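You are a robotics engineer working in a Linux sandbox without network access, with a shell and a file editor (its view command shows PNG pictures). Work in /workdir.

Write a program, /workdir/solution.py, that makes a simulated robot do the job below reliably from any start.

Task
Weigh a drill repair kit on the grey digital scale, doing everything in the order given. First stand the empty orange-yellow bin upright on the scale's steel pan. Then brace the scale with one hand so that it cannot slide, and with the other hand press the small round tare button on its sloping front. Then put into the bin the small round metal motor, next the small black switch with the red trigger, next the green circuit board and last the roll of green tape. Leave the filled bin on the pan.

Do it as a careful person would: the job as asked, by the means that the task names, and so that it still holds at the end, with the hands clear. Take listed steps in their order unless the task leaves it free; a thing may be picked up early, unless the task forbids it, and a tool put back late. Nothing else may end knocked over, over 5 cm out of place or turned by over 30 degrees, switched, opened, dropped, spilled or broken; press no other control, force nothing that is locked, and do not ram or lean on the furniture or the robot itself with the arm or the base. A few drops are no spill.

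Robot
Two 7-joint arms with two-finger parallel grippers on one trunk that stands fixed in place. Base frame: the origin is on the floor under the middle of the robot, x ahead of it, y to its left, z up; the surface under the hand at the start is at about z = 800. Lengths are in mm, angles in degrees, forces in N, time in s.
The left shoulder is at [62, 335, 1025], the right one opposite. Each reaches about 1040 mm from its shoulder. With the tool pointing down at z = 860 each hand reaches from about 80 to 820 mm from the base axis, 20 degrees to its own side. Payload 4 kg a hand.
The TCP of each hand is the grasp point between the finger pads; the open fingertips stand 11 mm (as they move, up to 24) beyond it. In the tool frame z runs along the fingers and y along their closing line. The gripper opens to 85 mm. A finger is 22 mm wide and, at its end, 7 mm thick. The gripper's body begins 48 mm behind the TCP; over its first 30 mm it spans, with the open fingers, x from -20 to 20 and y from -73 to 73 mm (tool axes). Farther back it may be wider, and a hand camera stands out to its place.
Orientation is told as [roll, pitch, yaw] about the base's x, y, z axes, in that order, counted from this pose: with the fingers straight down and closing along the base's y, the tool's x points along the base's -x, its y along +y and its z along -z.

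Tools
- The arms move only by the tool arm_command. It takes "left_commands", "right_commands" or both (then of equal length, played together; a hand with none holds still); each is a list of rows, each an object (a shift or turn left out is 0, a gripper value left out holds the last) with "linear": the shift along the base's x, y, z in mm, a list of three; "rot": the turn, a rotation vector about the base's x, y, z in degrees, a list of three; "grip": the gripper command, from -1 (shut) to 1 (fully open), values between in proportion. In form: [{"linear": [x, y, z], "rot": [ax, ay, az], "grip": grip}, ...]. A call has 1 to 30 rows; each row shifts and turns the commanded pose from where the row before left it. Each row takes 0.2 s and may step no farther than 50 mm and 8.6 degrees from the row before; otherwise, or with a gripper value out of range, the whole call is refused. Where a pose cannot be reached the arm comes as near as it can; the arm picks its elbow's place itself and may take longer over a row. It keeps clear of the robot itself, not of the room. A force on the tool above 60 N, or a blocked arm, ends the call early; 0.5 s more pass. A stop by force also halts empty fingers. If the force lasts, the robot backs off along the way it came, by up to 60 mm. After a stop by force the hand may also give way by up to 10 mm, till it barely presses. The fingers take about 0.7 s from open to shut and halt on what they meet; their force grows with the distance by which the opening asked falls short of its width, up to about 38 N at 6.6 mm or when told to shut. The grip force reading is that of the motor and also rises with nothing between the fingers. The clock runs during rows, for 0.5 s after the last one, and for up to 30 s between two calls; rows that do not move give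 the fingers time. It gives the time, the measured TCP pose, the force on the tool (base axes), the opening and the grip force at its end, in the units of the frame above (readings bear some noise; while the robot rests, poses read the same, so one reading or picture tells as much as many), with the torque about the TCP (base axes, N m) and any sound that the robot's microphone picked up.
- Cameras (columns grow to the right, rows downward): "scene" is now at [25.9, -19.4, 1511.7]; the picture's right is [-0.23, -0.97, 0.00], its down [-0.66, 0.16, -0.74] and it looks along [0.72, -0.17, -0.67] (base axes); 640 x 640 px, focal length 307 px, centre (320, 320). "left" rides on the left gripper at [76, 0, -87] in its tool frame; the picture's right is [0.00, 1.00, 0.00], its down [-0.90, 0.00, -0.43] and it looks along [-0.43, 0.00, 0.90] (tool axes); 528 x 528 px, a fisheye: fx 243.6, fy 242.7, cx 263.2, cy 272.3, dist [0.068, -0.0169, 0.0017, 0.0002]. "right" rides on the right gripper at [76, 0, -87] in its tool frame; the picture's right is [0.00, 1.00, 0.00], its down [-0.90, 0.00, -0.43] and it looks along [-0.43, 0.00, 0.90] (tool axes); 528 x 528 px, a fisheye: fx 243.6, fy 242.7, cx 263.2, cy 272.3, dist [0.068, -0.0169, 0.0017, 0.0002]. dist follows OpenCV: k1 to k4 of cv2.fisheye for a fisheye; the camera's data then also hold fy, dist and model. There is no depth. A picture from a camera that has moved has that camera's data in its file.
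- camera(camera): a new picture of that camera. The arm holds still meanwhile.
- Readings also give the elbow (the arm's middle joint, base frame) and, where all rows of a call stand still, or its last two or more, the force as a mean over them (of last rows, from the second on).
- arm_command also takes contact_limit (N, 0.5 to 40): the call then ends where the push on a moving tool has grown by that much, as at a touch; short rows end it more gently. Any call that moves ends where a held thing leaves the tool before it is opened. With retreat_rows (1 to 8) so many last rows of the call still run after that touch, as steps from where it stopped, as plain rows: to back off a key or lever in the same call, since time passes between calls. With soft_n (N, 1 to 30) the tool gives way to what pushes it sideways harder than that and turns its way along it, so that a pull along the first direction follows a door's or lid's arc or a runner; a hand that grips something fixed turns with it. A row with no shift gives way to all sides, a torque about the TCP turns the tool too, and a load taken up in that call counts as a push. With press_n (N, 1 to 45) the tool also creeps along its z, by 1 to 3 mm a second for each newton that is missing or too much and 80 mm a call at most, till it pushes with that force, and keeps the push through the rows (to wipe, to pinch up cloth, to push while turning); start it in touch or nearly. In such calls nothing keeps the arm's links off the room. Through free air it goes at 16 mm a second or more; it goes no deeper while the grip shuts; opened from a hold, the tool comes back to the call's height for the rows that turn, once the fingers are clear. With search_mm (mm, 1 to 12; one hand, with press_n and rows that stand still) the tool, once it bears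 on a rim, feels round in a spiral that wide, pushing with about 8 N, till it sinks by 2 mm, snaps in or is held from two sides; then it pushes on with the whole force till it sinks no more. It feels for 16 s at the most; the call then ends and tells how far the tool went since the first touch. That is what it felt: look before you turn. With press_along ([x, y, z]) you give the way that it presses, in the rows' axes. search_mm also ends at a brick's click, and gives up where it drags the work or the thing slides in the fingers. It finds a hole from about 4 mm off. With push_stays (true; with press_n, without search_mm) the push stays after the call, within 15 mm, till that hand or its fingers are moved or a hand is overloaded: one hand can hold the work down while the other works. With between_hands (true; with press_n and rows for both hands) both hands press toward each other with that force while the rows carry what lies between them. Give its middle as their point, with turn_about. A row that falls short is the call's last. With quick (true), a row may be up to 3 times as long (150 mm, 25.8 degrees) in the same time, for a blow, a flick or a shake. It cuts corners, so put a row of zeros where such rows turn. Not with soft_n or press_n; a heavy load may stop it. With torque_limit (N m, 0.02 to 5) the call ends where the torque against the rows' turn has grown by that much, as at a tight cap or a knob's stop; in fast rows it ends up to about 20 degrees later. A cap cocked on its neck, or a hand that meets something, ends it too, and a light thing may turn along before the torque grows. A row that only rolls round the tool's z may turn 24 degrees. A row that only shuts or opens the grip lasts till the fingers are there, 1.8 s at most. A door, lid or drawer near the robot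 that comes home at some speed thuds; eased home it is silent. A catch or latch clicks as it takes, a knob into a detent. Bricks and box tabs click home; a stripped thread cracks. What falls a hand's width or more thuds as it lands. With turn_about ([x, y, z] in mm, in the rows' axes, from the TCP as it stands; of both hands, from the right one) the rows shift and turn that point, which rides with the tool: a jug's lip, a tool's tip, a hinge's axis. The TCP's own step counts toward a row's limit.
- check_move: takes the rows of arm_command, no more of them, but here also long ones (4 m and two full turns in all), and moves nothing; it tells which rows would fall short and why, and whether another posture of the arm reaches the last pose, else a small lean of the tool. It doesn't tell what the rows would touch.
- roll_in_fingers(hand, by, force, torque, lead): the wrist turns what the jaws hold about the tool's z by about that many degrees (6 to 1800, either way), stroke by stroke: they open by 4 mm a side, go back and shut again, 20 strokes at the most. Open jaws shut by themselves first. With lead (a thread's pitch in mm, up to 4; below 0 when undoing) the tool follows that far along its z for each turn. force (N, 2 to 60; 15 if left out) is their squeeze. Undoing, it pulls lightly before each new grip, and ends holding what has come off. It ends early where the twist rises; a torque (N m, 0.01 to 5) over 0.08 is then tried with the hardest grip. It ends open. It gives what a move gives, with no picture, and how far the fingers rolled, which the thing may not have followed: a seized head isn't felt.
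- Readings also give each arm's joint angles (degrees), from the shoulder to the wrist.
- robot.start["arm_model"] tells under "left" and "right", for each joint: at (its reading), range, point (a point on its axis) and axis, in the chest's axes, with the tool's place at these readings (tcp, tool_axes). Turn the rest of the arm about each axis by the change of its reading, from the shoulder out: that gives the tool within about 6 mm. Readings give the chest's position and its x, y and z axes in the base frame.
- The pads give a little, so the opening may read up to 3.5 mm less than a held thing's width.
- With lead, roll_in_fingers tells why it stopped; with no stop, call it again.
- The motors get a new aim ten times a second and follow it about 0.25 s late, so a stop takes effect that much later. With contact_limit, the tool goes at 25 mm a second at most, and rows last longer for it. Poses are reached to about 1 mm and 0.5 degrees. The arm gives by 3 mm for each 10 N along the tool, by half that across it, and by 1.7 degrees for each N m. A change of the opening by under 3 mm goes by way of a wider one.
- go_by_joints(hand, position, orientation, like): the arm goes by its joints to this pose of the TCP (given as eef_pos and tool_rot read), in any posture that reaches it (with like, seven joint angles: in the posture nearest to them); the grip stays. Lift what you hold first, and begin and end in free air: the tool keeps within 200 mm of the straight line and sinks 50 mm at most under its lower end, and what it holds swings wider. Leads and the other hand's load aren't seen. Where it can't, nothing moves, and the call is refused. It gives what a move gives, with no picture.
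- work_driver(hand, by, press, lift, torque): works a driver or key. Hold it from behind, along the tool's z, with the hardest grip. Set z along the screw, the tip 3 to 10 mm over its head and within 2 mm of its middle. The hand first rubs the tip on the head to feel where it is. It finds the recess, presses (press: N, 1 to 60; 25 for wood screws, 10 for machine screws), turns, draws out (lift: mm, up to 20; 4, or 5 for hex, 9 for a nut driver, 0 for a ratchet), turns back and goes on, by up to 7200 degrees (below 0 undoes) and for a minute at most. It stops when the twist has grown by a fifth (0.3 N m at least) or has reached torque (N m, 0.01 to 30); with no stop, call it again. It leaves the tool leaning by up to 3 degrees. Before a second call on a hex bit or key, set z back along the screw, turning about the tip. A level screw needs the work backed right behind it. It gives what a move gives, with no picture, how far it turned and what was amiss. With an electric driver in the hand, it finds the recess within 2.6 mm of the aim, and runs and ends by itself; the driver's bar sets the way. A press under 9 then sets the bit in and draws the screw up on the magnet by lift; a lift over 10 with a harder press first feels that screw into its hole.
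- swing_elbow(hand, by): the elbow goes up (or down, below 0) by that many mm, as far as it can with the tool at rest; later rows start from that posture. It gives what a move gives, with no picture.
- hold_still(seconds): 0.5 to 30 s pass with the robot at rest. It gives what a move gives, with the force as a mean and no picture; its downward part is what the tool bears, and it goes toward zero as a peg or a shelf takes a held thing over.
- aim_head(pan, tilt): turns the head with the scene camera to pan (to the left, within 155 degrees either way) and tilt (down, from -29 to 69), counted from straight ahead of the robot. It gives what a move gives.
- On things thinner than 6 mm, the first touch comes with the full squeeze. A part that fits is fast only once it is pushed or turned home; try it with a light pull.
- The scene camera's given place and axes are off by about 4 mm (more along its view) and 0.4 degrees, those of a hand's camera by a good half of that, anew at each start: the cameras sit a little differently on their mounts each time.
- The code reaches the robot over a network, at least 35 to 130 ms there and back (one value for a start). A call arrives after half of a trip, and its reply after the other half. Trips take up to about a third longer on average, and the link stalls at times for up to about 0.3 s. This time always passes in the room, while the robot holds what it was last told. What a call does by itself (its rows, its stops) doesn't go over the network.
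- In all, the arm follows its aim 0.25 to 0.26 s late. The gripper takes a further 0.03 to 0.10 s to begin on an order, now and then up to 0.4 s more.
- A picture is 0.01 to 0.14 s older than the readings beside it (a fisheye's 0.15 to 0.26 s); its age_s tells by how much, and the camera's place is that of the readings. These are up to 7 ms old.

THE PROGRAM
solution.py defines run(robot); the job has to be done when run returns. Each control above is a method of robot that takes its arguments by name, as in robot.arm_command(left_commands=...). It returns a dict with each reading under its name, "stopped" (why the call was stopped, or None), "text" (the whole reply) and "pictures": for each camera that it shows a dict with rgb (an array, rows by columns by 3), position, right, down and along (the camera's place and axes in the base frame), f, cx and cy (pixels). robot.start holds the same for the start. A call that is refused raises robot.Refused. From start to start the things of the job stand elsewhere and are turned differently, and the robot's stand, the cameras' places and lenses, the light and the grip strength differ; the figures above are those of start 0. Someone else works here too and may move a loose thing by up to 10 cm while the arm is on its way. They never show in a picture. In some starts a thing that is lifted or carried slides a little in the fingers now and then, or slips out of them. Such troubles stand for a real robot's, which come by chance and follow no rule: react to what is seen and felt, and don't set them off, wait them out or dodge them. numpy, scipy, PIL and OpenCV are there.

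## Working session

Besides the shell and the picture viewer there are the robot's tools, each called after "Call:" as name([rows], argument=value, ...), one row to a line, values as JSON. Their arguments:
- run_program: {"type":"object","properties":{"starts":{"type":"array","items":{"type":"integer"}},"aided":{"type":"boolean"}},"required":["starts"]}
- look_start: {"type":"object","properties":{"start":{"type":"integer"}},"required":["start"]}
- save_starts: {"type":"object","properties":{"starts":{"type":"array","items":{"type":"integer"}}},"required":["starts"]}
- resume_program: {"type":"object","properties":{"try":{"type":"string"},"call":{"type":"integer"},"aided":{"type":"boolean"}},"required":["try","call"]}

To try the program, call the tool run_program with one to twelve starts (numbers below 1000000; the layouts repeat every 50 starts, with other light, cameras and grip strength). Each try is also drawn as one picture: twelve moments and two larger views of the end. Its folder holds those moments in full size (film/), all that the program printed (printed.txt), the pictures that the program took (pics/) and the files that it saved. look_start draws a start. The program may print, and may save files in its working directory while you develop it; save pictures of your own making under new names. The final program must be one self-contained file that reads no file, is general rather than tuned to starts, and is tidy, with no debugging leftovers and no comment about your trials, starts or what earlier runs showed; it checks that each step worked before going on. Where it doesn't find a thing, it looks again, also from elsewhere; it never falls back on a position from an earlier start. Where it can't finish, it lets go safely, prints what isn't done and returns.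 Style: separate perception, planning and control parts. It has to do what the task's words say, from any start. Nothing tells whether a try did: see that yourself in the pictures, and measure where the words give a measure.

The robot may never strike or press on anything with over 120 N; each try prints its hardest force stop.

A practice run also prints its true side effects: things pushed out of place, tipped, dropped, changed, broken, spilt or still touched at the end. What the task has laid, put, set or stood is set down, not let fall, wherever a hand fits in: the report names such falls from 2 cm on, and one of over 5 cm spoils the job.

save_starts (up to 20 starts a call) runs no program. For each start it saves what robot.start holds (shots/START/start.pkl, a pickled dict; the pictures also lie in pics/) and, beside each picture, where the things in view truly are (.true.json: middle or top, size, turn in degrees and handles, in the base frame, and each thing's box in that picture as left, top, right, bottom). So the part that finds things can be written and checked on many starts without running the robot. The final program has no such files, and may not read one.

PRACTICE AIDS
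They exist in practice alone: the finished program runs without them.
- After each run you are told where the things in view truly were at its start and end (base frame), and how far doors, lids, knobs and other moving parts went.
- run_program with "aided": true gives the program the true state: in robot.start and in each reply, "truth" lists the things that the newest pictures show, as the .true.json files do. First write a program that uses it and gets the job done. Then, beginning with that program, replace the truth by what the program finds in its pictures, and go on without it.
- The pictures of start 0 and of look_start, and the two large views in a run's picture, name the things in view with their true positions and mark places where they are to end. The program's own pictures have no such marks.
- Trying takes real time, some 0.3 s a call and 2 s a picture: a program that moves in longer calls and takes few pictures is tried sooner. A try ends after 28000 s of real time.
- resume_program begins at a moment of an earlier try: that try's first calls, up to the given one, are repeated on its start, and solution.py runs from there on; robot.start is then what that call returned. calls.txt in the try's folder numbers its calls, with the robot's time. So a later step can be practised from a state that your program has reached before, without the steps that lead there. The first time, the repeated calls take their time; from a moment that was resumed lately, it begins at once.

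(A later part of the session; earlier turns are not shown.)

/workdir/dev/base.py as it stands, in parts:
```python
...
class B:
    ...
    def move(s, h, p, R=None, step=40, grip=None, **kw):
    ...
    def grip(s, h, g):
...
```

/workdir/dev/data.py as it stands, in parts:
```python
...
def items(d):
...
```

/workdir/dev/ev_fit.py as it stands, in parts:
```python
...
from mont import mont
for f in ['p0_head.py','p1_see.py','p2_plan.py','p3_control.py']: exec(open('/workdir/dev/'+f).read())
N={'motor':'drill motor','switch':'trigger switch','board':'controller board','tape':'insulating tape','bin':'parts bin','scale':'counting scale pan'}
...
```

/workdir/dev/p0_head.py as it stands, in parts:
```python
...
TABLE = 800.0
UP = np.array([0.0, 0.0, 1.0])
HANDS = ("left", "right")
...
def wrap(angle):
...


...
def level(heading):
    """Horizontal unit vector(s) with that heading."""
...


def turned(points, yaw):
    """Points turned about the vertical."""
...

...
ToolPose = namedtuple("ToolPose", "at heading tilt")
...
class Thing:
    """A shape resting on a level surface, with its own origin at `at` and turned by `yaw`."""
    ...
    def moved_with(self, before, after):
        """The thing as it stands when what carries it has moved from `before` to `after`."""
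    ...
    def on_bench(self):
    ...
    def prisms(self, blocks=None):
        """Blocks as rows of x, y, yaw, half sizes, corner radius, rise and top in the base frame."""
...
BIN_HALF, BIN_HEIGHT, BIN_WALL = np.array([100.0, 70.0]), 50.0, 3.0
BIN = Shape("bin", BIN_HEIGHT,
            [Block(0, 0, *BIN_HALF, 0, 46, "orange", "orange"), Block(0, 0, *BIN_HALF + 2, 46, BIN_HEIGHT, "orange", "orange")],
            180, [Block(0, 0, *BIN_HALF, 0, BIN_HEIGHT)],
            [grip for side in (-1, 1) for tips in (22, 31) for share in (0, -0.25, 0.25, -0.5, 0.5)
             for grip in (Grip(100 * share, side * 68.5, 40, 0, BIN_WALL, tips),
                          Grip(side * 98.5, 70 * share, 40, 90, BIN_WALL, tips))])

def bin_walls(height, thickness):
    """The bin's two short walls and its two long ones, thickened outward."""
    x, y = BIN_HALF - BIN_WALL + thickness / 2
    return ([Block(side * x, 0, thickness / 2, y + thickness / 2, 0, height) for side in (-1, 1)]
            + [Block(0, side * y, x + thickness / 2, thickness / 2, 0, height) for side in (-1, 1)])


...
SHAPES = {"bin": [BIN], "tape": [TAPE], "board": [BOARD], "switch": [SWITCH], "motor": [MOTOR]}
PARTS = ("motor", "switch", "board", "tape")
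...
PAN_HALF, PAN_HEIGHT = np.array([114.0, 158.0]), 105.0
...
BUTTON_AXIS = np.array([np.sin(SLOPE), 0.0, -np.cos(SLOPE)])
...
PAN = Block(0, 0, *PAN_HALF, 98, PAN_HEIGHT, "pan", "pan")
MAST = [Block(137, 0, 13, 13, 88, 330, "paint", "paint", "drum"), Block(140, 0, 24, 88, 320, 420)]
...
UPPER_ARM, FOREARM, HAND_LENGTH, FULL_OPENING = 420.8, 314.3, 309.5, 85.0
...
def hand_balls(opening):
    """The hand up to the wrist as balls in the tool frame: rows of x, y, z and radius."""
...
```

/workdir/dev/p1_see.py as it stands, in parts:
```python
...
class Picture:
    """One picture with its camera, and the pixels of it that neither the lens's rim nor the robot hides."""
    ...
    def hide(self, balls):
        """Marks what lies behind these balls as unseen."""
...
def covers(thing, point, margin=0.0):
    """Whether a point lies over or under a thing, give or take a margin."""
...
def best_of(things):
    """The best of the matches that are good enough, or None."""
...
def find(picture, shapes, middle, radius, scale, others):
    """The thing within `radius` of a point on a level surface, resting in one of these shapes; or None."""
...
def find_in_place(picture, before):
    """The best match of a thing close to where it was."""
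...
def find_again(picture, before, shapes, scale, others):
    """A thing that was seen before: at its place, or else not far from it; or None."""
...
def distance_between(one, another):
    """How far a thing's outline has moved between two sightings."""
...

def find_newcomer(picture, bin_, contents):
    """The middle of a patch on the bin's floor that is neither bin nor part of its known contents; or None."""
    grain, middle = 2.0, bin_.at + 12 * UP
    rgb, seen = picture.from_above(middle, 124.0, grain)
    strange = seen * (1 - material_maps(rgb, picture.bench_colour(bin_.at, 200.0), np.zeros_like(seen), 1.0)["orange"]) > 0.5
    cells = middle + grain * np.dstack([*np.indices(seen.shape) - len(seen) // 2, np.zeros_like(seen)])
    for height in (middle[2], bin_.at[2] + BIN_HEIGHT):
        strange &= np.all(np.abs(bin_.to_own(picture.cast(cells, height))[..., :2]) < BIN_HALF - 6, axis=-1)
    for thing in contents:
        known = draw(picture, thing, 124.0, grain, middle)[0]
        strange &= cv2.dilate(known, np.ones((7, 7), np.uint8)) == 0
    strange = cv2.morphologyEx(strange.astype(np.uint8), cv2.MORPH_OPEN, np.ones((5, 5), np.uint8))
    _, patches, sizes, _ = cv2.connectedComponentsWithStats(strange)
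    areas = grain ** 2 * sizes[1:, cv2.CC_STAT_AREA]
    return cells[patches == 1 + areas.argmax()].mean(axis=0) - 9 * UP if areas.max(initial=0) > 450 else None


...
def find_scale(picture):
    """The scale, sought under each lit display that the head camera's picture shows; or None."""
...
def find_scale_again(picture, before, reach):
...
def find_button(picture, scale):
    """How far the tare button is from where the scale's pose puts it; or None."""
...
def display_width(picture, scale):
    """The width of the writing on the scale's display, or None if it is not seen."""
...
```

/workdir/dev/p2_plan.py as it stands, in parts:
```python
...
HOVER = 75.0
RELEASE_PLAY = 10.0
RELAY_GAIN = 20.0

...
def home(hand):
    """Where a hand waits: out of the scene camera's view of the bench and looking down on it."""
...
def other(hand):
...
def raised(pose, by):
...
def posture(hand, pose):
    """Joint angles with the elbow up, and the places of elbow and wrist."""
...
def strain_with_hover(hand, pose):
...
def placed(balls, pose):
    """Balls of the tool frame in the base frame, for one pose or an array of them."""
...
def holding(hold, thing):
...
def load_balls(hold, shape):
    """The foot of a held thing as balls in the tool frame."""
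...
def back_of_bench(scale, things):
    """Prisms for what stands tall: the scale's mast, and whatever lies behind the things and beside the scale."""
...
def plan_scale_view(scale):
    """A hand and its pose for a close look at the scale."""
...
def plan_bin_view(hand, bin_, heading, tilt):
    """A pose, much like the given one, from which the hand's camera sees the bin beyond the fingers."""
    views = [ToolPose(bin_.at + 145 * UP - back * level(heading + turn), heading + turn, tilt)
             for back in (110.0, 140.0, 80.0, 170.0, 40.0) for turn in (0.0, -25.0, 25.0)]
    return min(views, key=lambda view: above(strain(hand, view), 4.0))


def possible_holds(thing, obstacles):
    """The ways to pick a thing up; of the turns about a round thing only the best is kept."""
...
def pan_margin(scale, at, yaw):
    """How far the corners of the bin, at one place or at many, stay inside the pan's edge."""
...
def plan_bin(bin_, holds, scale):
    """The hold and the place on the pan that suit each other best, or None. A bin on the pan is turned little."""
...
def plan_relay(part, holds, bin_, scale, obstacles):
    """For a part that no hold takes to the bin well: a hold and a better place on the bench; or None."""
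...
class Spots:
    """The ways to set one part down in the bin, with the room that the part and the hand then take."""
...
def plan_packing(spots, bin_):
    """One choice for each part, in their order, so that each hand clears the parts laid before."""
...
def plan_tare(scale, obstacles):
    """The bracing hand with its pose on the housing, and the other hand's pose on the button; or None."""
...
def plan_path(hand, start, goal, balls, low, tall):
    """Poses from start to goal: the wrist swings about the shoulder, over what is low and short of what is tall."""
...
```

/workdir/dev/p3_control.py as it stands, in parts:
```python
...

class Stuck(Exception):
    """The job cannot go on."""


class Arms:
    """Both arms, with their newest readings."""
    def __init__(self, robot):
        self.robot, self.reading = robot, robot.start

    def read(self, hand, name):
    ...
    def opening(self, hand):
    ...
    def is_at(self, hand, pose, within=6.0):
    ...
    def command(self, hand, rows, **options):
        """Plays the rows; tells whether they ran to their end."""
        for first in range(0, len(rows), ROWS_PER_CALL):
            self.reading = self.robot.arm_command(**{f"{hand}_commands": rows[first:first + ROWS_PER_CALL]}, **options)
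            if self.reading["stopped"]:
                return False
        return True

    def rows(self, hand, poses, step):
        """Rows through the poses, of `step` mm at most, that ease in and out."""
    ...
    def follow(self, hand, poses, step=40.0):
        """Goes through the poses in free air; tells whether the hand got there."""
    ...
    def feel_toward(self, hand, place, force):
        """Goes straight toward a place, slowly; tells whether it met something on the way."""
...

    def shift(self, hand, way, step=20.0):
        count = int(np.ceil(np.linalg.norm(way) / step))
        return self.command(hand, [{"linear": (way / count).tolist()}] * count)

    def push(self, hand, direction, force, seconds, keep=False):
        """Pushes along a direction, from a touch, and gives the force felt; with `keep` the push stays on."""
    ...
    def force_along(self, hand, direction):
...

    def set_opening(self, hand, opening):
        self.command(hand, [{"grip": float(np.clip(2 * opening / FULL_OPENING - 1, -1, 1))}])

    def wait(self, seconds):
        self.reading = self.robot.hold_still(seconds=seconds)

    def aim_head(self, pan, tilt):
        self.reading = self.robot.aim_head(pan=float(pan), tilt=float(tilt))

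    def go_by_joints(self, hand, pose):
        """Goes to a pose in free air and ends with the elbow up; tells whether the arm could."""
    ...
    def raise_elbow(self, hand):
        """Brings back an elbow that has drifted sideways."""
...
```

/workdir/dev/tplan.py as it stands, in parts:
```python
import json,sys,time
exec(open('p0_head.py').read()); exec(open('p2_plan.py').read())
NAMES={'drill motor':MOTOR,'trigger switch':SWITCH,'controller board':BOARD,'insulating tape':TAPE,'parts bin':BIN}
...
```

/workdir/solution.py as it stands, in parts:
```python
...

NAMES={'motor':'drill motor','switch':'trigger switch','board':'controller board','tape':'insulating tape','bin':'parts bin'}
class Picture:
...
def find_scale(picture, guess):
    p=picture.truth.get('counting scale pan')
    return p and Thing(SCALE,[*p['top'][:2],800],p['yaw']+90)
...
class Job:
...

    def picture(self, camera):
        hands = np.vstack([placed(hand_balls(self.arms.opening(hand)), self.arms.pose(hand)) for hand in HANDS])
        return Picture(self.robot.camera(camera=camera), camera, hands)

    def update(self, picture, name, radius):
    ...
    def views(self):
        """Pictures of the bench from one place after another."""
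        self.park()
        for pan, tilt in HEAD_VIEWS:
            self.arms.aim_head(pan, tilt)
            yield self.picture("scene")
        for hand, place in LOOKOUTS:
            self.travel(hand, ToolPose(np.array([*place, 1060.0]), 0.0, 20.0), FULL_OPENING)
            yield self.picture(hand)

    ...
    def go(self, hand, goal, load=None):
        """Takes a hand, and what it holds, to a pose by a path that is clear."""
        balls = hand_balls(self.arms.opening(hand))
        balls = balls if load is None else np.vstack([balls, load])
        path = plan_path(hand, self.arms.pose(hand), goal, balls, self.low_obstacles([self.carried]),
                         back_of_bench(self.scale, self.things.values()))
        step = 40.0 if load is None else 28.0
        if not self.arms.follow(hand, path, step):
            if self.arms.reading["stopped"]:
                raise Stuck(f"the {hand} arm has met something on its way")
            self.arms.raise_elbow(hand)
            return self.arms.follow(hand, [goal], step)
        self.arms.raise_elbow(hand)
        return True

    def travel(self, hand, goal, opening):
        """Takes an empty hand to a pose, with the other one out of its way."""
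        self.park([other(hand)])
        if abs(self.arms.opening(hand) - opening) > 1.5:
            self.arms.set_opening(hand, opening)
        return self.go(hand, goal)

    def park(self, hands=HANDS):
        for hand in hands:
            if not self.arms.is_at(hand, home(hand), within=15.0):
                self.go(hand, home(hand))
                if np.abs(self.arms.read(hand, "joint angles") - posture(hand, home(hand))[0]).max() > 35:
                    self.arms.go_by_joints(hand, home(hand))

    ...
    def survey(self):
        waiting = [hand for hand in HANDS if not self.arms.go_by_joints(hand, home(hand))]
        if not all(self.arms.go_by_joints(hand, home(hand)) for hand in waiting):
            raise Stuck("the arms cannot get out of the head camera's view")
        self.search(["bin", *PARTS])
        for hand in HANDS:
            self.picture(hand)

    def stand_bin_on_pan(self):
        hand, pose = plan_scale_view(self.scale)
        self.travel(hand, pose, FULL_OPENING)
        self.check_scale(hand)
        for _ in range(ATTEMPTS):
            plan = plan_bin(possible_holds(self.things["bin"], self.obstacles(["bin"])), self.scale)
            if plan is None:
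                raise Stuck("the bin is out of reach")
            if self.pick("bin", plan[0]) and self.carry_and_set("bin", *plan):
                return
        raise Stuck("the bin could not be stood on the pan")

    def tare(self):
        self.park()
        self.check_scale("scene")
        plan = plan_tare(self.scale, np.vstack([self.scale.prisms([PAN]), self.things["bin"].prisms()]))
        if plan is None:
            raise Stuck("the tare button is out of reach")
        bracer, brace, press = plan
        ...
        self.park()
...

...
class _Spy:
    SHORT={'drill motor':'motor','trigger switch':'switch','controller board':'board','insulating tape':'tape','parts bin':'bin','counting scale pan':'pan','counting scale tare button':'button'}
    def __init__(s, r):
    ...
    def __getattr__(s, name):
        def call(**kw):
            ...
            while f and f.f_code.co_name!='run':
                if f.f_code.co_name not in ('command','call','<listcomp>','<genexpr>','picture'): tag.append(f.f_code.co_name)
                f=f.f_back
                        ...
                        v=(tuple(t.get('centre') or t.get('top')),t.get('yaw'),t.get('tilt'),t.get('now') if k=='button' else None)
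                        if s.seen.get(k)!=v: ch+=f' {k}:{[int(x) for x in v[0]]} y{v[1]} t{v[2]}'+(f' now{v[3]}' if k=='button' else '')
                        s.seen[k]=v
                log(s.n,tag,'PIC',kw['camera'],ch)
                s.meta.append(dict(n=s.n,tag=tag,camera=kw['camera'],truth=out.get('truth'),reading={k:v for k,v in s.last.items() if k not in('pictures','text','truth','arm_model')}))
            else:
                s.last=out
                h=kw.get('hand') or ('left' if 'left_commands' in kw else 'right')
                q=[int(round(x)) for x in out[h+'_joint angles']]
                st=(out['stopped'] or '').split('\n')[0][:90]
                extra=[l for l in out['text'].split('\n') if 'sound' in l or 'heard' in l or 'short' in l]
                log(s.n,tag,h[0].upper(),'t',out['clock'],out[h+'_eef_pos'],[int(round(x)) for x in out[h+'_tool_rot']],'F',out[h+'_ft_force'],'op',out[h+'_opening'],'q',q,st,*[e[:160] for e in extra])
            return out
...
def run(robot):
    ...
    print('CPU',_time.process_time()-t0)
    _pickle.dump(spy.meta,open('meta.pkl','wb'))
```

```bash
cd /workdir/dev && python3 - <<'EOF'
def sub(f,a,b):
    s=open(f).read(); assert s.count(a)==1,(f,a,s.count(a)); open(f,'w').write(s.replace(a,b))
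sub('p2_plan.py','''    views = [ToolPose(bin_.at + 145 * UP - back * level(heading + turn), heading + turn, tilt)
             for back in (110.0, 140.0, 80.0, 170.0, 40.0) for turn in (0.0, -25.0, 25.0)]
''','''    views = [ToolPose(bin_.at + 145 * UP + (nearer - 50 - 1.8 * tilt) * level(heading + turn), heading + turn, tilt)
             for nearer in (0.0, -30.0, 30.0, -60.0, 60.0, 100.0) for turn in (0.0, -25.0, 25.0)]
''')
sub('p2_plan.py','RELAY_GAIN = 20.0','RELAY_GAIN = 16.0')
sub('p3_control.py','''class Stuck(Exception):
    """The job cannot go on."""


''','')
sub('p3_control.py','''        self.robot, self.reading = robot, robot.start
''','''        self.robot, self.reading, self.clicks = robot, robot.start, 0
''')
sub('p3_control.py','''            if self.reading["stopped"]:
                return False
        return True

    def rows''','''            self.clicks += "heard: click" in self.reading["text"]
            if self.reading["stopped"]:
                return False
        return True

    def rows''')
sub('p3_control.py','''    def shift(self, hand, way, step=20.0):
        count = int(np.ceil(np.linalg.norm(way) / step))
        return self.command(hand, [{"linear": (way / count).tolist()}] * count)
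''','''    def shift(self, hand, way, step=20.0):
        count = int(np.ceil(np.linalg.norm(way) / step))
        self.command(hand, [{"linear": (way / count).tolist()}] * count)
''')
sub('p3_control.py','''    def wait(self, seconds):''','''    def grips(self, hand, width):
        """Whether the shut fingers have something of about this width between them."""
        return abs(self.opening(hand) - width) < min(7.0, 0.65 * width)

    def wait(self, seconds):''')
sub('p3_control.py','''    def aim_head(self, pan, tilt):''','''    def picture(self, camera):
        return Picture(self.robot.camera(camera=camera)["pictures"][camera], self.balls())

    def aim_head(self, pan, tilt):''')
EOF
cat > p4_job.py <<'EOF'
# =====================================================================================
# The job: what is known of the bench, how things are handled, and the steps in their order
# =====================================================================================

ATTEMPTS = 8
HEAD_VIEWS = ((3.0, 45.0), (25.0, 50.0), (-25.0, 50.0))
LOOKOUTS = (("left", (480.0, 320.0)), ("right", (480.0, -300.0)), ("left", (520.0, 40.0)))
BENCH_MIDDLE, BENCH_RADIUS = np.array([560.0, 50.0, TABLE]), 680.0
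BRACE_FORCE, BUTTON_FORCE = 15.0, 8.0

# What a hand carries: how it is held and where it was taken from.
Load = namedtuple("Load", "hold origin")


class Setback(Exception):
    """An attempt has failed; the step may be tried again."""


class Bench:
    """Where the scale and the resting things were last seen."""

    def __init__(self):
        self.scale = self.scale_from_head = None
        self.things, self.sightings = {}, []

    def note(self, thing):
        self.things[thing.shape.name] = thing
        self.sightings.append(thing)

    def neighbours(self, name):
        """The things on which this one cannot lie."""
        return [thing for key, thing in self.things.items()
                if key != name and (thing.on_bench() or "bin" not in (key, name))]

    def contents(self):
        """The parts that lie in the bin on the pan."""
        bin_ = self.things.get("bin")
        return [thing for name, thing in self.things.items()
                if name != "bin" and bin_ and not thing.on_bench() and covers(bin_, thing.at)]

    def low(self, but=()):
        return np.vstack([self.scale.prisms()] + [thing.prisms() for name, thing in self.things.items() if name not in but])

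    def tall(self):
        return back_of_bench(self.scale, self.sightings)

    def obstacles(self, but=()):
        return np.vstack([self.low(but), self.tall()])

    def seek(self, picture, name):
        """Looks for a thing all over the bench and the pan; tells whether it is seen."""
        grounds = ((BENCH_MIDDLE, BENCH_RADIUS), (self.scale.at + PAN_HEIGHT * UP, 190.0))
        seen = best_of(find(picture, SHAPES[name], *ground, self.scale, self.neighbours(name)) for ground in grounds)
        if seen:
            self.note(seen)
        return bool(seen)

    def review(self, picture, name):
        """Looks at a thing again and gives how far it has moved, with all that lies in it."""
        before, contents = self.things[name], self.contents() if name == "bin" else []
        seen = find_again(picture, before, SHAPES[name], self.scale, self.neighbours(name))
        if seen is None:
            del self.things[name]
            raise Setback(f"the {name} is no longer where it was")
        self.note(seen)
        for part in contents:
            part = part.moved_with(before, seen)
            self.note(best_of([find_in_place(picture, part)]) or part)
        return distance_between(before, seen)

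    def review_scale(self, picture):
        """Compares the scale in a picture of the head camera with the one before; gives how far it has moved."""
        seen = find_scale_again(picture, self.scale_from_head, 120.0) or find_scale(picture)
        if seen is None:
            raise Setback("the scale is not in sight")
        moved = distance_between(self.scale_from_head, seen)
        if moved > 9:
            self.scale, self.scale_from_head = self.scale.moved_with(self.scale_from_head, seen), seen
        return moved


class Handler:
    """Moves the hands among the things, searches, picks up and sets down, checking each move."""

    def __init__(self, arms, bench):
        self.arms, self.bench = arms, bench
        self.load, self.failed_poses = None, []

    def go(self, hand, goal):
        """Takes a hand, and what it holds, to a pose by a clear path."""
        loaded = self.load and self.load.hold.hand == hand
        balls = hand_balls(self.arms.opening(hand))
        if loaded:
            balls = np.vstack([balls, load_balls(self.load.hold, self.load.origin.shape)])
        step = 28.0 if loaded else 40.0
        there = self.arms.follow(hand, plan_path(hand, self.arms.pose(hand), goal, balls, self.bench.low(), self.bench.tall()), step)
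        stopped = self.arms.reading["stopped"]
        self.check_load()
        if stopped:
            raise Setback(f"the {hand} arm has met something on its way")
        self.arms.raise_elbow(hand)
        there = there or self.arms.follow(hand, [goal], step)
        self.check_load()
        if not there:
            self.failed_poses.append((hand, goal))
            raise Setback(f"the {hand} arm falls short")

    def park(self, hands=HANDS):
        for hand in hands:
            if not self.arms.is_at(hand, home(hand), within=15.0):
                self.go(hand, home(hand))
                if np.abs(self.arms.read(hand, "joint angles") - posture(hand, home(hand))[0]).max() > 35:
                    self.arms.go_by_joints(hand, home(hand))

    def travel(self, hand, goal, opening):
        """Takes an empty hand to a pose, with the other one out of its way."""
        self.park([other(hand)])
        if abs(self.arms.opening(hand) - opening) > 1.5:
            self.arms.set_opening(hand, opening)
        self.go(hand, goal)

    def views(self):
        """Pictures of the bench from one place after another."""
        for hand in HANDS:
            if self.bench.scale and not self.arms.is_at(hand, home(hand), within=15.0):
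                yield self.arms.picture(hand)
        if self.bench.scale:
            self.park()
        for view in HEAD_VIEWS:
            self.arms.aim_head(*view)
            picture = self.arms.picture("scene")
            if self.bench.scale is None:
                self.bench.scale = self.bench.scale_from_head = find_scale(picture)
            if self.bench.scale:
                yield picture
                yield from (self.arms.picture(hand) for hand in HANDS if view == HEAD_VIEWS[0])
        for hand, place in LOOKOUTS if self.bench.scale else ():
            self.travel(hand, ToolPose(np.array([*place, 1060.0]), 0.0, 20.0), FULL_OPENING)
            yield self.arms.picture(hand)

    def locate(self, names):
        """Searches for those of the things whose place is not known."""
        missing = [name for name in names if name not in self.bench.things]
        for picture in self.views() if missing else ():
            missing = [name for name in missing if not self.bench.seek(picture, name)]
            if not missing:
                return
        if missing:
            raise Setback(f"the {' and the '.join(missing) if self.bench.scale else 'scale'} cannot be found")

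    def holds_for(self, thing, but):
        """The ways to pick a thing up; those like one that has failed come last."""
        def penalty(hold):
            pose = raised(holding(hold, thing), HOVER)
            return 15.0 * sum(hand == hold.hand and np.linalg.norm(failed.at - pose.at) < 15
                              and abs(wrap(failed.heading - pose.heading)) < 20 for hand, failed in self.failed_poses)

        holds = possible_holds(thing, self.bench.obstacles(but))
        return sorted((hold._replace(cost=hold.cost + penalty(hold)) for hold in holds), key=lambda hold: hold.cost)

    def aim(self, name, hold, allowed):
        """The gripping pose by a new look at the thing, which must not have moved by more than is allowed."""
        moved = self.bench.review(self.arms.picture(hold.hand), name)
        if moved > allowed:
            self.arms.wait(1.0)
            self.bench.review(self.arms.picture(hold.hand), name)
            raise Setback(f"the {name} is not where it was seen")
        return holding(hold, self.bench.things[name])

    def pick(self, name, hold):
        """Closes the fingers on a thing in the planned hold, looking again as the hand comes nearer."""
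        hand, shape = hold.hand, self.bench.things[name].shape
        self.travel(hand, raised(holding(hold, self.bench.things[name]), HOVER), hold.opening)
        pose = self.aim(name, hold, 25.0)
        near = shape.bulk[0].high - hold.grip.tips + 14.0
        self.arms.follow(hand, [raised(pose, HOVER), raised(pose, near)], 25.0)
        pose = self.aim(name, hold, 9.0)
        if np.linalg.norm((self.arms.pose(hand).at - pose.at)[:2]) > 3:
            self.arms.follow(hand, [raised(pose, near)])
        self.arms.feel_toward(hand, pose.at, 5.0)
        if self.arms.is_at(hand, pose, within=7.0):
            self.arms.set_opening(hand, 0.0)
            if self.arms.grips(hand, hold.grip.width):
                self.load = Load(hold, self.bench.things.pop(name))
                return
            self.arms.set_opening(hand, hold.opening)
        self.failed_poses.append((hand, raised(pose, HOVER)))
        raise Setback(f"the fingers have missed the {name}")

    def lift(self):
        self.arms.shift(self.load.hold.hand, 25.0 * UP, 10.0)
        self.check_load()

    def check_load(self):
        if self.load and not self.arms.grips(self.load.hold.hand, self.load.hold.grip.width):
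            (hold, origin), self.load = self.load, None
            self.arms.set_opening(hold.hand, hold.opening)
            raise Setback(f"the {origin.shape.name} has slipped out of the fingers")

    def hover(self, goal):
        self.go(self.load.hold.hand, raised(holding(self.load.hold, goal), HOVER))

    def set_down(self, goal, highest=18.0):
        """Lowers the load till it touches and lets go there; tells whether it touched at about the goal's height."""
        hand, pose = self.load.hold.hand, holding(self.load.hold, goal)
        touched = self.arms.feel_toward(hand, pose.at - 14 * UP, 3.0)
        self.check_load()
        height = self.arms.pose(hand).at[2] - pose.at[2]
        if touched and height < highest:
            self.release(goal)
            return True
        self.arms.shift(hand, max(HOVER - height, 5.0) * UP)
        self.check_load()
        return False

    def release(self, place):
        hold, self.load = self.load.hold, None
        self.arms.set_opening(hold.hand, hold.grip.width + (24.0 if place.shape is BIN else RELEASE_PLAY))
        self.arms.shift(hold.hand, HOVER * UP)
        self.bench.note(place)

    def clear_hands(self):
        """Puts back what is carried and lifts the hands off whatever they are at."""
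        if self.load:
            origin = self.load.origin
            self.hover(origin)
            if not self.set_down(origin, highest=HOVER):
                raise Setback(f"the {origin.shape.name} cannot be put back")
        for hand in HANDS:
            height = self.arms.pose(hand).at[2]
            if height < TABLE + 220:
                self.arms.shift(hand, HOVER * UP)


class Job:
    """The steps of the job. Each raises a Setback unless it has been seen or felt to work."""

    def __init__(self, robot):
        self.arms, self.bench = Arms(robot), Bench()
        self.handler = Handler(self.arms, self.bench)
        self.untared_width = None

    def persist(self, step, *arguments):
        """Tries a step till it works; gives the last setback if it does not."""
        setback = None
        for _ in range(ATTEMPTS):
            try:
                if setback:
                    self.handler.clear_hands()
                return step(*arguments)
            except Setback as reason:
                setback = reason
                log("SETBACK", reason)
        return setback

    def survey(self):
        waiting = [hand for hand in HANDS if not (self.arms.is_at(hand, home(hand)) or self.arms.go_by_joints(hand, home(hand)))]
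        if not all(self.arms.go_by_joints(hand, home(hand)) for hand in waiting):
            raise Setback("the arms cannot get out of the head camera's view")
        self.handler.locate(SHAPES)
        hand, pose = plan_scale_view(self.bench.scale)
        self.handler.travel(hand, pose, FULL_OPENING)
        seen = find_scale_again(self.arms.picture(hand), self.bench.scale, 30.0)
        self.bench.scale = seen or self.bench.scale

    def check_scale(self):
        self.arms.aim_head(*HEAD_VIEWS[0])
        return self.bench.review_scale(self.arms.picture("scene"))

    def view_bin(self, hand):
        """Looks at the bin on the pan from close by; gives the picture and how far the bin has moved."""
        pose = self.arms.pose(hand)
        self.handler.go(hand, plan_bin_view(hand, self.bench.things["bin"], pose.heading, pose.tilt))
        picture = self.picture_past_load(hand)
        return picture, self.bench.review(picture, "bin")

    def picture_past_load(self, hand):
        picture, load = self.arms.picture(hand), self.handler.load
        if load:
            picture.hide(placed(load_balls(load.hold, load.origin.shape), self.arms.pose(hand)) + [0, 0, 12, 12])
        return picture

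    def bin_overhangs(self):
        bin_ = self.bench.things["bin"]
        return bin_.on_bench() or pan_margin(self.bench.scale, bin_.at, bin_.yaw) < -6

    def stand_bin_on_pan(self):
        """Carries the bin onto the pan or, if it stands there over the edge, slides it wholly on."""
        self.handler.locate(["bin"])
        if not self.bin_overhangs():
            return
        self.check_scale()
        bin_, scale = self.bench.things["bin"], self.bench.scale
        plan = plan_bin(bin_, self.handler.holds_for(bin_, ["bin"]), scale)
        if plan is None:
            raise Setback("the bin is out of reach")
        hold, goal = plan
        contents = self.bench.contents()
        self.handler.pick("bin", hold)
        if bin_.on_bench():
            self.handler.lift()
            self.handler.hover(goal)
            if self.check_scale() > 9:
                goal = goal.moved_with(scale, self.bench.scale)
                self.handler.hover(goal)
            if not self.handler.set_down(goal, highest=30.0):
                raise Setback("the bin does not come to rest on the pan")
        else:
            self.arms.follow(hold.hand, [holding(hold, goal)], 6.0)
            self.handler.check_load()
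            self.handler.release(goal)
            for part in contents:
                self.bench.note(self.bench.things[part.shape.name].moved_with(bin_, goal))
        self.view_bin(hold.hand)
        if self.bin_overhangs():
            raise Setback("the bin is not wholly on the pan")

    def tare(self):
        self.handler.park()
        self.check_scale()
        self.stand_bin_on_pan()
        self.handler.park()
        scale = self.bench.scale
        self.untared_width = self.untared_width or display_width(self.arms.picture("scene"), scale)
        plan = plan_tare(scale, np.vstack([scale.prisms([PAN]), self.bench.things["bin"].prisms()]))
        if plan is None:
            raise Setback("the tare button is out of reach")
        bracer, brace, press = plan
        presser, axis = other(bracer), turned(BUTTON_AXIS, scale.yaw)
        for hand in HANDS:
            self.arms.set_opening(hand, 0.0)
        self.handler.go(presser, press._replace(at=press.at - 60 * axis))
        brace = brace._replace(at=brace.at + self.button_offset(presser))
        self.handler.go(bracer, raised(brace, 40.0))
        if not (self.arms.feel_toward(bracer, brace.at - 15 * UP, 4.0) and self.arms.is_at(bracer, brace, within=12.0)
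                and self.arms.push(bracer, -UP, BRACE_FORCE, 2.0, keep=True) > BRACE_FORCE / 2):
            raise Setback("the scale cannot be braced")
        button = press.at + self.button_offset(presser)
        self.arms.follow(presser, [press._replace(at=button - 22 * axis)], 20.0)
        clicks = self.arms.clicks
        if self.arms.force_along(bracer, -UP) > BRACE_FORCE / 2 and self.arms.feel_toward(presser, button + 12 * axis, 3.0):
            self.arms.push(presser, axis, BUTTON_FORCE, 1.4)
        self.arms.shift(presser, -50 * axis)
        self.arms.wait(1.5)
        self.arms.shift(bracer, 50 * UP)
        self.handler.park()
        width = display_width(self.arms.picture("scene"), scale)
        if not (width < 0.85 * self.untared_width if width and self.untared_width else self.arms.clicks > clicks):
            raise Setback("the scale has not taken the tare")

    def button_offset(self, hand):
        offset = find_button(self.arms.picture(hand), self.bench.scale)
        if offset is None:
            raise Setback("the tare button is not where it was expected")
        return offset

    def plan_place(self, part, holds, margin=0.0):
        """The hold and the place in the bin for a part, chosen so that the later parts fit in too; or None."""
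        bench, bin_, name = self.bench, self.bench.things["bin"], part.shape.name
        walls = bin_.prisms(bin_walls(42.0, 60.0, margin))
        fixed = np.vstack([walls, bench.scale.prisms(MAST)] + [thing.prisms() for thing in bench.contents()])
        spots = [Spots(part.shape, holds, bin_, fixed)]
        if not len(spots[0].cost):
            return None
        for index in range(PARTS.index(name) + 1, len(PARTS)):
            if PARTS[index] in bench.things:
                later, obstacles = bench.things[PARTS[index]], bench.obstacles(PARTS[:index + 1])
                relay = plan_relay(later, possible_holds(later, obstacles), bin_, bench.scale, obstacles)
                spots.append(Spots(later.shape, possible_holds(relay[1] if relay else later, obstacles), bin_, fixed))
        return plan_packing([spot for spot in spots if len(spot.cost)], bin_)[0]

    def is_in_bin(self, name):
        return self.bench.things.get(name) in self.bench.contents()

    def put_into_bin(self, name):
        self.handler.locate(["bin", name])
        if self.is_in_bin(name):
            return
        self.stand_bin_on_pan()
        part = self.bench.things[name]
        relay = plan_relay(part, self.handler.holds_for(part, [name]), self.bench.things["bin"], self.bench.scale,
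                           self.bench.obstacles([name]))
        if relay:
            self.move_on_bench(name, *relay)
            part = self.bench.things[name]
        plan = self.plan_place(part, self.handler.holds_for(part, [name]))
        if plan is None:
            raise Setback(f"no hand can take the {name} to the bin")
        hold, goal = plan
        self.handler.pick(name, hold)
        self.handler.lift()
        self.lay_in_bin(hold, goal)
        self.confirm_in_bin(name, hold.hand)

    def move_on_bench(self, name, hold, place):
        self.handler.pick(name, hold)
        self.handler.lift()
        self.handler.hover(place)
        if not self.handler.set_down(place):
            raise Setback(f"the {name} does not come to rest on the bench")
        self.bench.review(self.arms.picture(hold.hand), name)

    def lay_in_bin(self, hold, goal):
        """Takes the load to its place in the bin, following the bin if that is moved, and sets it down."""
        hand, margin, alarmed = hold.hand, 0.0, False
        for _ in range(ATTEMPTS):
            before, pose = self.bench.things["bin"], holding(hold, goal)
            self.handler.go(hand, plan_bin_view(hand, before, pose.heading, pose.tilt))
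            moved = self.bench.review(self.picture_past_load(hand), "bin")
            goal = goal.moved_with(before, self.bench.things["bin"])
            if moved > 15:
                alarmed = False
                continue
            if margin or strain_with_hover(hand, holding(hold, goal)) > 25:
                plan = self.plan_place(goal, [hold], margin)
                if plan is None:
                    break
                goal = plan[1]
            self.handler.hover(goal)
            if not alarmed and not stands_still(self.picture_past_load(hand), self.bench.things["bin"]):
                alarmed = True
            elif self.handler.set_down(goal):
                return
            else:
                margin += 4.0
        raise Setback(f"there is no place for the {goal.shape.name} in the bin")

    def confirm_in_bin(self, name, hand):
        """Looks whether a part that was let go in the bin lies there."""
        part, before = self.bench.things[name], self.bench.things["bin"]
        picture = self.view_bin(hand)[0]
        bin_, others = self.bench.things["bin"], [thing for thing in self.bench.contents() if thing.shape.name != name]
        seen = find_again(picture, part.moved_with(before, bin_), SHAPES[name], self.bench.scale, others)
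        patch = None if seen else find_newcomer(picture, bin_, others)
        del self.bench.things[name]
        if seen or patch is not None:
            self.bench.note(seen or Thing(part.shape, patch, part.yaw))
        if not self.is_in_bin(name):
            raise Setback(f"the {name} is not seen in the bin")

    def finish(self):
        """Leaves the filled bin wholly on the pan, with the hands clear."""
        self.stand_bin_on_pan()
        self.handler.park()


def run(robot):
    job = Job(robot)
    steps = ([("find the scale, the bin and the parts", job.survey), ("stand the bin on the pan", job.stand_bin_on_pan),
              ("tare the scale", job.tare)] + [(f"put the {name} into the bin", job.put_into_bin, name) for name in PARTS]
             + [("leave the filled bin wholly on the pan", job.finish)])
    for index, (_, step, *arguments) in enumerate(steps):
        try:
            trouble = job.persist(step, *arguments)
        except robot.Refused as refusal:
            trouble = refusal
        if trouble:
            if job.bench.scale:
                job.persist(job.handler.clear_hands)
                job.persist(job.handler.park)
            print(f"Stopped because {trouble}. Not done: " + "; ".join(step[0] for step in steps[index:]) + ".")
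            return
    print("The bin stands on the tared scale with the motor, the switch, the board and the tape in it.")
EOF
python3 - <<'EOF'
def sub(f,a,b):
    s=open(f).read(); assert s.count(a)==1,(f,a,s.count(a)); open(f,'w').write(s.replace(a,b))
sub('/workdir/dev/p0_head.py','''def bin_walls(height, thickness):
    """The bin's two short walls and its two long ones, thickened outward."""
    x, y = BIN_HALF - BIN_WALL + thickness / 2''','''def bin_walls(height, thickness, margin=0.0):
    """The bin's two short walls and its two long ones, thickened outward and moved inward by a margin."""
    x, y = BIN_HALF - BIN_WALL - margin + thickness / 2''')
sub('/workdir/dev/p1_see.py','''def find_newcomer(''','''def stands_still(picture, thing):
    """Whether a thing is still at its place, as far as a view of a part of it tells."""
    seen = find_in_place(picture, thing)
    return seen.score > 0.3 and distance_between(thing, seen) < 12


def find_newcomer(''')
EOF
cat > spy.py <<'EOF'

import pickle as _pickle, sys as _sys, time as _time, traceback as _tb
_LOG=open('log.txt','w'); _print=print
def log(*a):
    _print(*a,file=_LOG,flush=True)
    if a[0]=='SETBACK': _print(_SPY[0].n,*a[1:])
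def print(*a):
    log('>>>',*a)
    if not str(a[0]).startswith('The bin stands'): _print(*a)
_SPY=[]; _TRUE={}
class _Spy:
    SHORT={'drill motor':'motor','trigger switch':'switch','controller board':'board','insulating tape':'tape','parts bin':'bin','counting scale pan':'pan','counting scale tare button':'button'}
    def __init__(s, r):
        s.r=r; s.start=r.start; s.Refused=r.Refused; s.n=0; s.meta=[]; s.last=r.start; s.seen={}
    def __getattr__(s, name):
        def call(**kw):
            s.n+=1
            f=_sys._getframe(1); tag=[]
            while f and f.f_code.co_name!='run':
                if f.f_code.co_name not in ('command','call','<listcomp>','<genexpr>','picture','persist','picture_past_load'): tag.append(f.f_code.co_name)
                f=f.f_back
            tag='/'.join(tag[::-1])
            try: out=getattr(s.r,name)(**kw)
            except s.r.Refused as e: print(s.n,tag,'REFUSED',e); raise
            if name=='camera':
                ch=''
                for t in out.get('truth') or []:
                    k=s.SHORT.get(t['name'])
                    if k:
                        _TRUE[k]=t
                        v=(tuple(t.get('centre') or t.get('top')),t.get('yaw'),t.get('tilt'),t.get('now') if k=='button' else None)
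                        if s.seen.get(k)!=v: ch+=f' {k}:{[int(x) for x in v[0]]} y{v[1]} t{v[2]}'+(f' now{v[3]}' if k=='button' else '')
                        s.seen[k]=v
                log(s.n,tag,'PIC',kw['camera'],ch)
                s.meta.append(dict(n=s.n,tag=tag,camera=kw['camera'],truth=out.get('truth'),reading={k:v for k,v in s.last.items() if k not in('pictures','text','truth','arm_model')}))
            else:
                s.last=out
                h=kw.get('hand') or ('left' if 'left_commands' in kw else 'right')
                q=[int(round(x)) for x in out[h+'_joint angles']]
                st=(out['stopped'] or '').split('\n')[0][:90]
                extra=[l for l in out['text'].split('\n') if 'sound' in l or 'heard' in l or 'short' in l]
                log(s.n,tag,h[0].upper(),'t',out['clock'],out[h+'_eef_pos'],[int(round(x)) for x in out[h+'_tool_rot']],'F',out[h+'_ft_force'],'op',out[h+'_opening'],'q',q,st,*[e[:160] for e in extra])
            return out
        return call
_note=Bench.note
def _noted(self,th):
    t=_TRUE.get(th.shape.name); e=''
    if t: e=f"err {np.round(th.at[:2]-t['centre'][:2],1)} {wrap(th.yaw-t['yaw']):.0f} t{t['tilt']}"
    log('      note',th.shape.name,SHAPES[th.shape.name].index(th.shape),np.round(th.at),round(th.yaw),f's{th.score:.2f}',e); _note(self,th)
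Bench.note=_noted
_set=Handler.set_down
def _setdown(self,goal,**kw):
    hold=self.load.hold; feel=self.arms.feel_toward
    def spy(hand,place,force):
        r=feel(hand,place,force); log('      SET',goal.shape.name,r,np.round(self.arms.pose(hand).at-holding(hold,goal).at,1)); return r
    self.arms.feel_toward=spy
    try: return _set(self,goal,**kw)
    finally: del self.arms.feel_toward
Handler.set_down=_setdown
_run=run
def run(robot):
    spy=_Spy(robot); _SPY.append(spy); t0=_time.process_time()
    try: _run(spy)
    except Exception: print(_tb.format_exc())
    log('CPU',_time.process_time()-t0)
    _pickle.dump(spy.meta,open('meta.pkl','wb'))
EOF
cat > mk_dev.sh <<'EOF'
cd /workdir/dev; python3 - <<'PY'
parts=[open(f).read().strip('\n') for f in ('p0_head.py','p1_see.py','p2_plan.py','p3_control.py','p4_job.py')]
src='\n\n\n'.join(parts)+'\n'
open('../solution.py','w').write(src+open('spy.py').read())
PY
python3 -m py_compile ../solution.py && echo built
EOF
bash mk_dev.sh; python3 - <<'EOF'
import pickle
d=pickle.load(open('/workdir/shots/0/start.pkl','rb')); print(d['pictures'].keys(), d['pictures']['left'].keys())
EOF
```

```text
built
dict_keys(['scene', 'right', 'left']) dict_keys(['position', 'right', 'down', 'along', 'f', 'cx', 'cy', 'fy', 'dist', 'model', 'age_s', 'rgb'])
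```

```bash
cd /workdir/dev && python3 - <<'EOF'
def sub(f,a,b):
    s=open(f).read(); assert s.count(a)==1,(f,a,s.count(a)); open(f,'w').write(s.replace(a,b))
f='p4_job.py'
sub(f,'''        self.things, self.sightings = {}, []

    def note(self, thing):
        self.things[thing.shape.name] = thing
''','''        self.things, self.sightings, self.missing = {}, [], set(SHAPES)

    def note(self, thing):
        self.things[thing.shape.name] = thing
        self.missing.discard(thing.shape.name)
''')
sub(f,'''    def neighbours(self, name):''','''    def take(self, name):
        self.missing.add(name)
        return self.things.pop(name)

    def neighbours(self, name):''')
sub(f,'''            del self.things[name]
            raise Setback(f"the {name} is no longer''','''            self.missing.add(name)
            raise Setback(f"the {name} is no longer''')
sub(f,'missing = [name for name in names if name not in self.bench.things]','missing = [name for name in names if name in self.bench.missing]')
sub(f,'Load(hold, self.bench.things.pop(name))','Load(hold, self.bench.take(name))')
sub(f,'        del self.bench.things[name]\n','        self.bench.take(name)\n')
sub(f,'''        if not self.bin_overhangs():
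            return
        self.check_scale()
''','''        if self.bin_overhangs():
            self.check_scale()
        if not self.bin_overhangs():
            return
''')
EOF
bash mk_dev.sh
```

```text
built
```

Call:
run_program(starts=[10,2,21,8], aided=true)

```text
start 10: the program ran to its end; ended at 331 s after 134 calls; force stops 0; side effects: none; picture: runs/009_start10/film.png
truly, at the start (base frame, mm): parts bin middle [421.0, -169.0, 825.0], turned 149.0 degrees; counting scale pan top [801.0, -112.0, 905.0], turned -100.0 degrees; counting scale middle [781.0, -108.0, 1010.0], turned -100.0 degrees; counting scale tare button middle [629.0, -141.0, 864.0], slid to -0.0 (shut 0.0, open 2.0); drill motor middle [423.0, 235.0, 828.0], turned 138.0 degrees; trigger switch middle [535.0, 28.0, 809.0], turned 106.0 degrees; controller board middle [352.0, 97.0, 809.0], turned -76.0 degrees; insulating tape middle [447.0, 112.0, 809.0], turned -44.0 degrees; motor pinion middle [423.0, 235.0, 872.0], slid to 0.0 (shut 0.0, open 6.0); switch trigger middle [523.0, 59.0, 809.0], slid to -0.0 (shut 0.0, open 7.0); crib counter first drawer middle [488.0, -150.0, 696.0], slid to 0.0 (shut 0.0, open 320.0)
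truly, at the end (base frame, mm): parts bin middle [790.0, -121.0, 930.0], turned 84.0 degrees; counting scale pan top [801.0, -112.0, 905.0], turned -100.0 degrees; counting scale middle [781.0, -108.0, 1010.0], turned -100.0 degrees; counting scale tare button middle [629.0, -141.0, 864.0], slid to -0.0 (shut 0.0, open 2.0); drill motor middle [827.0, -173.0, 936.0], turned 31.0 degrees; trigger switch middle [816.0, -114.0, 917.0], turned -6.0 degrees; controller board middle [765.0, -169.0, 917.0], turned 174.0 degrees; insulating tape middle [770.0, -81.0, 917.0], turned -148.0 degrees
truly, parts that move: counting scale tare button slides from 0 (shut) to 2 (open) mm: -0 at the start, -0 to 2 on the way, -0 at the end; motor pinion slides from 0 (shut) to 6 (open) mm: 0 at the start, 0 to 0 on the way, 0 at the end; switch trigger slides from 0 (shut) to 7 (open) mm: -0 at the start, -0 to -0 on the way, -0 at the end; crib counter first drawer slides from 0 (shut) to 320 (open) mm: 0 at the start, 0 to 0 on the way, 0 at the end; top left small parts cabinet drawer slides from 0 (shut) to 125 (open) mm: 0 at the start, 0 to 0 on the way, 0 at the end; second left small parts cabinet drawer slides from 0 (shut) to 125 (open) mm: 0 at the start, 0 to 0 on the way, 0 at the end; third left small parts cabinet drawer slides from 0 (shut) to 125 (open) mm: 0 at the start, 0 to 0 on the way, 0 at the end; bottom left small parts cabinet drawer slides from 0 (shut) to 125 (open) mm: 0 at the start, 0 to 0 on the way, 0 at the end
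53 the motor is not where it was seen
63 the motor has slipped out of the fingers

start 2: the program ran to its end; ended at 281 s after 117 calls; force stops 0; side effects: none; picture: runs/009_start2/film.png
truly, at the start (base frame, mm): parts bin middle [565.0, -196.0, 825.0], turned -173.0 degrees; counting scale pan top [750.0, 268.0, 905.0], turned -90.0 degrees; counting scale middle [730.0, 268.0, 1010.0], turned -90.0 degrees; counting scale tare button middle [586.0, 208.0, 864.0], slid to -0.0 (shut 0.0, open 2.0); drill motor middle [454.0, 330.0, 828.0], turned -58.0 degrees; trigger switch middle [464.0, 394.0, 809.0], turned -115.0 degrees; controller board middle [408.0, -30.0, 809.0], turned 93.0 degrees; insulating tape middle [521.0, 30.0, 809.0], turned -28.0 degrees; motor pinion middle [454.0, 330.0, 872.0], slid to 0.0 (shut 0.0, open 6.0); switch trigger middle [453.0, 363.0, 809.0], slid to -0.0 (shut 0.0, open 7.0)
truly, at the end (base frame, mm): parts bin middle [754.0, 265.0, 930.0], turned -96.0 degrees; counting scale pan top [750.0, 268.0, 905.0], turned -90.0 degrees; counting scale middle [730.0, 268.0, 1010.0], turned -90.0 degrees; counting scale tare button middle [587.0, 208.0, 864.0], slid to -0.0 (shut 0.0, open 2.0); drill motor middle [724.0, 321.0, 936.0], turned -85.0 degrees; trigger switch middle [803.0, 304.0, 917.0], turned 175.0 degrees; controller board middle [728.0, 251.0, 917.0], turned -118.0 degrees; insulating tape middle [778.0, 222.0, 917.0], turned 56.0 degrees
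truly, parts that move: counting scale tare button slides from 0 (shut) to 2 (open) mm: -0 at the start, -0 to 2 on the way, -0 at the end; motor pinion slides from 0 (shut) to 6 (open) mm: 0 at the start, 0 to 0 on the way, 0 at the end; switch trigger slides from 0 (shut) to 7 (open) mm: -0 at the start, -0 to -0 on the way, -0 at the end; crib counter first drawer slides from 0 (shut) to 320 (open) mm: 0 at the start, 0 to 0 on the way, 0 at the end; third left small parts cabinet drawer slides from 0 (shut) to 125 (open) mm: 0 at the start, 0 to 0 on the way, 0 at the end; second left small parts cabinet drawer slides from 0 (shut) to 125 (open) mm: 0 at the start, 0 to 0 on the way, 0 at the end; bottom left small parts cabinet drawer slides from 0 (shut) to 125 (open) mm: 0 at the start, 0 to 0 on the way, 0 at the end; top left small parts cabinet drawer slides from 0 (shut) to 125 (open) mm: 0 at the start, 0 to 0 on the way, 0 at the end

start 21: the program ran to its end; ended at 343 s after 137 calls; force stops 0; side effects: none; picture: runs/009_start21/film.png
truly, at the start (base frame, mm): parts bin middle [652.0, -304.0, 825.0], turned 174.0 degrees; counting scale pan top [866.0, 252.0, 905.0], turned -104.0 degrees; counting scale middle [847.0, 256.0, 1010.0], turned -104.0 degrees; counting scale tare button middle [693.0, 232.0, 864.0], slid to -0.0 (shut 0.0, open 2.0); drill motor middle [530.0, 326.0, 828.0], turned 119.0 degrees; trigger switch middle [383.0, 221.0, 809.0], turned 173.0 degrees; controller board middle [536.0, 87.0, 809.0], turned 46.0 degrees; insulating tape middle [361.0, 91.0, 810.0], turned 116.0 degrees; motor pinion middle [530.0, 326.0, 872.0], slid to 0.0 (shut 0.0, open 6.0); switch trigger middle [350.0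, 222.0, 809.0], slid to -0.0 (shut 0.0, open 7.0); crib counter first drawer middle [488.0, -50.0, 696.0], slid to 0.0 (shut 0.0, open 320.0)
truly, at the end (base frame, mm): parts bin middle [850.0, 258.0, 930.0], turned -104.0 degrees; counting scale pan top [866.0, 252.0, 905.0], turned -104.0 degrees; counting scale middle [847.0, 256.0, 1010.0], turned -104.0 degrees; counting scale tare button middle [693.0, 232.0, 864.0], slid to -0.0 (shut 0.0, open 2.0); drill motor middle [876.0, 205.0, 936.0], turned 41.0 degrees; trigger switch middle [837.0, 299.0, 917.0], turned 166.0 degrees; controller board middle [816.0, 225.0, 917.0], turned 165.0 degrees; insulating tape middle [886.0, 290.0, 917.0], turned -139.0 degrees
truly, parts that move: counting scale tare button slides from 0 (shut) to 2 (open) mm: -0 at the start, -0 to 2 on the way, -0 at the end; motor pinion slides from 0 (shut) to 6 (open) mm: 0 at the start, 0 to 0 on the way, 0 at the end; switch trigger slides from 0 (shut) to 7 (open) mm: -0 at the start, -0 to -0 on the way, -0 at the end; crib counter first drawer slides from 0 (shut) to 320 (open) mm: 0 at the start, 0 to 0 on the way, 0 at the end; third left small parts cabinet drawer slides from 0 (shut) to 125 (open) mm: 0 at the start, 0 to 0 on the way, 0 at the end; second left small parts cabinet drawer slides from 0 (shut) to 125 (open) mm: 0 at the start, 0 to 0 on the way, 0 at the end; bottom left small parts cabinet drawer slides from 0 (shut) to 125 (open) mm: 0 at the start, 0 to 0 on the way, 0 at the end; top left small parts cabinet drawer slides from 0 (shut) to 125 (open) mm: 0 at the start, 0 to 0 on the way, 0 at the end
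52 the motor is no longer where it was

start 8: the program ran to its end; ended at 333 s after 142 calls; force stops 0; side effects: none; picture: runs/009_start8/film.png
truly, at the start (base frame, mm): parts bin middle [621.0, -286.0, 825.0], turned 94.0 degrees; counting scale pan top [950.0, 187.0, 905.0], turned -90.0 degrees; counting scale middle [930.0, 187.0, 1010.0], turned -90.0 degrees; counting scale tare button middle [786.0, 127.0, 864.0], slid to -0.0 (shut 0.0, open 2.0); drill motor middle [500.0, 196.0, 828.0], turned 6.0 degrees; trigger switch middle [709.0, 331.0, 809.0], turned -86.0 degrees; controller board middle [690.0, -101.0, 809.0], turned 88.0 degrees; insulating tape middle [693.0, 85.0, 809.0], turned -113.0 degrees; motor pinion middle [500.0, 196.0, 872.0], slid to 0.0 (shut 0.0, open 6.0); switch trigger middle [714.0, 298.0, 809.0], slid to -0.0 (shut 0.0, open 7.0)
truly, at the end (base frame, mm): parts bin middle [925.0, 206.0, 930.0], turned 89.0 degrees; counting scale pan top [950.0, 187.0, 905.0], turned -90.0 degrees; counting scale middle [930.0, 187.0, 1010.0], turned -90.0 degrees; counting scale tare button middle [786.0, 127.0, 864.0], slid to -0.0 (shut 0.0, open 2.0); drill motor middle [964.0, 258.0, 936.0], turned -78.0 degrees; trigger switch middle [950.0, 185.0, 917.0], turned -1.0 degrees; controller board middle [900.0, 249.0, 917.0], turned 180.0 degrees; insulating tape middle [897.0, 175.0, 917.0], turned -52.0 degrees
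truly, parts that move: counting scale tare button slides from 0 (shut) to 2 (open) mm: -0 at the start, -0 to 2 on the way, -0 at the end; motor pinion slides from 0 (shut) to 6 (open) mm: 0 at the start, 0 to 0 on the way, 0 at the end; switch trigger slides from 0 (shut) to 7 (open) mm: -0 at the start, -0 to -0 on the way, -0 at the end; crib counter first drawer slides from 0 (shut) to 320 (open) mm: 0 at the start, 0 to 0 on the way, 0 at the end; third left small parts cabinet drawer slides from 0 (shut) to 125 (open) mm: 0 at the start, 0 to 0 on the way, 0 at the end; second left small parts cabinet drawer slides from 0 (shut) to 125 (open) mm: 0 at the start, 0 to 0 on the way, 0 at the end; bottom left small parts cabinet drawer slides from 0 (shut) to 125 (open) mm: 0 at the start, 0 to 0 on the way, 0 at the end; top left small parts cabinet drawer slides from 0 (shut) to 125 (open) mm: 0 at the start, 0 to 0 on the way, 0 at the end
102 the board is no longer where it was
```

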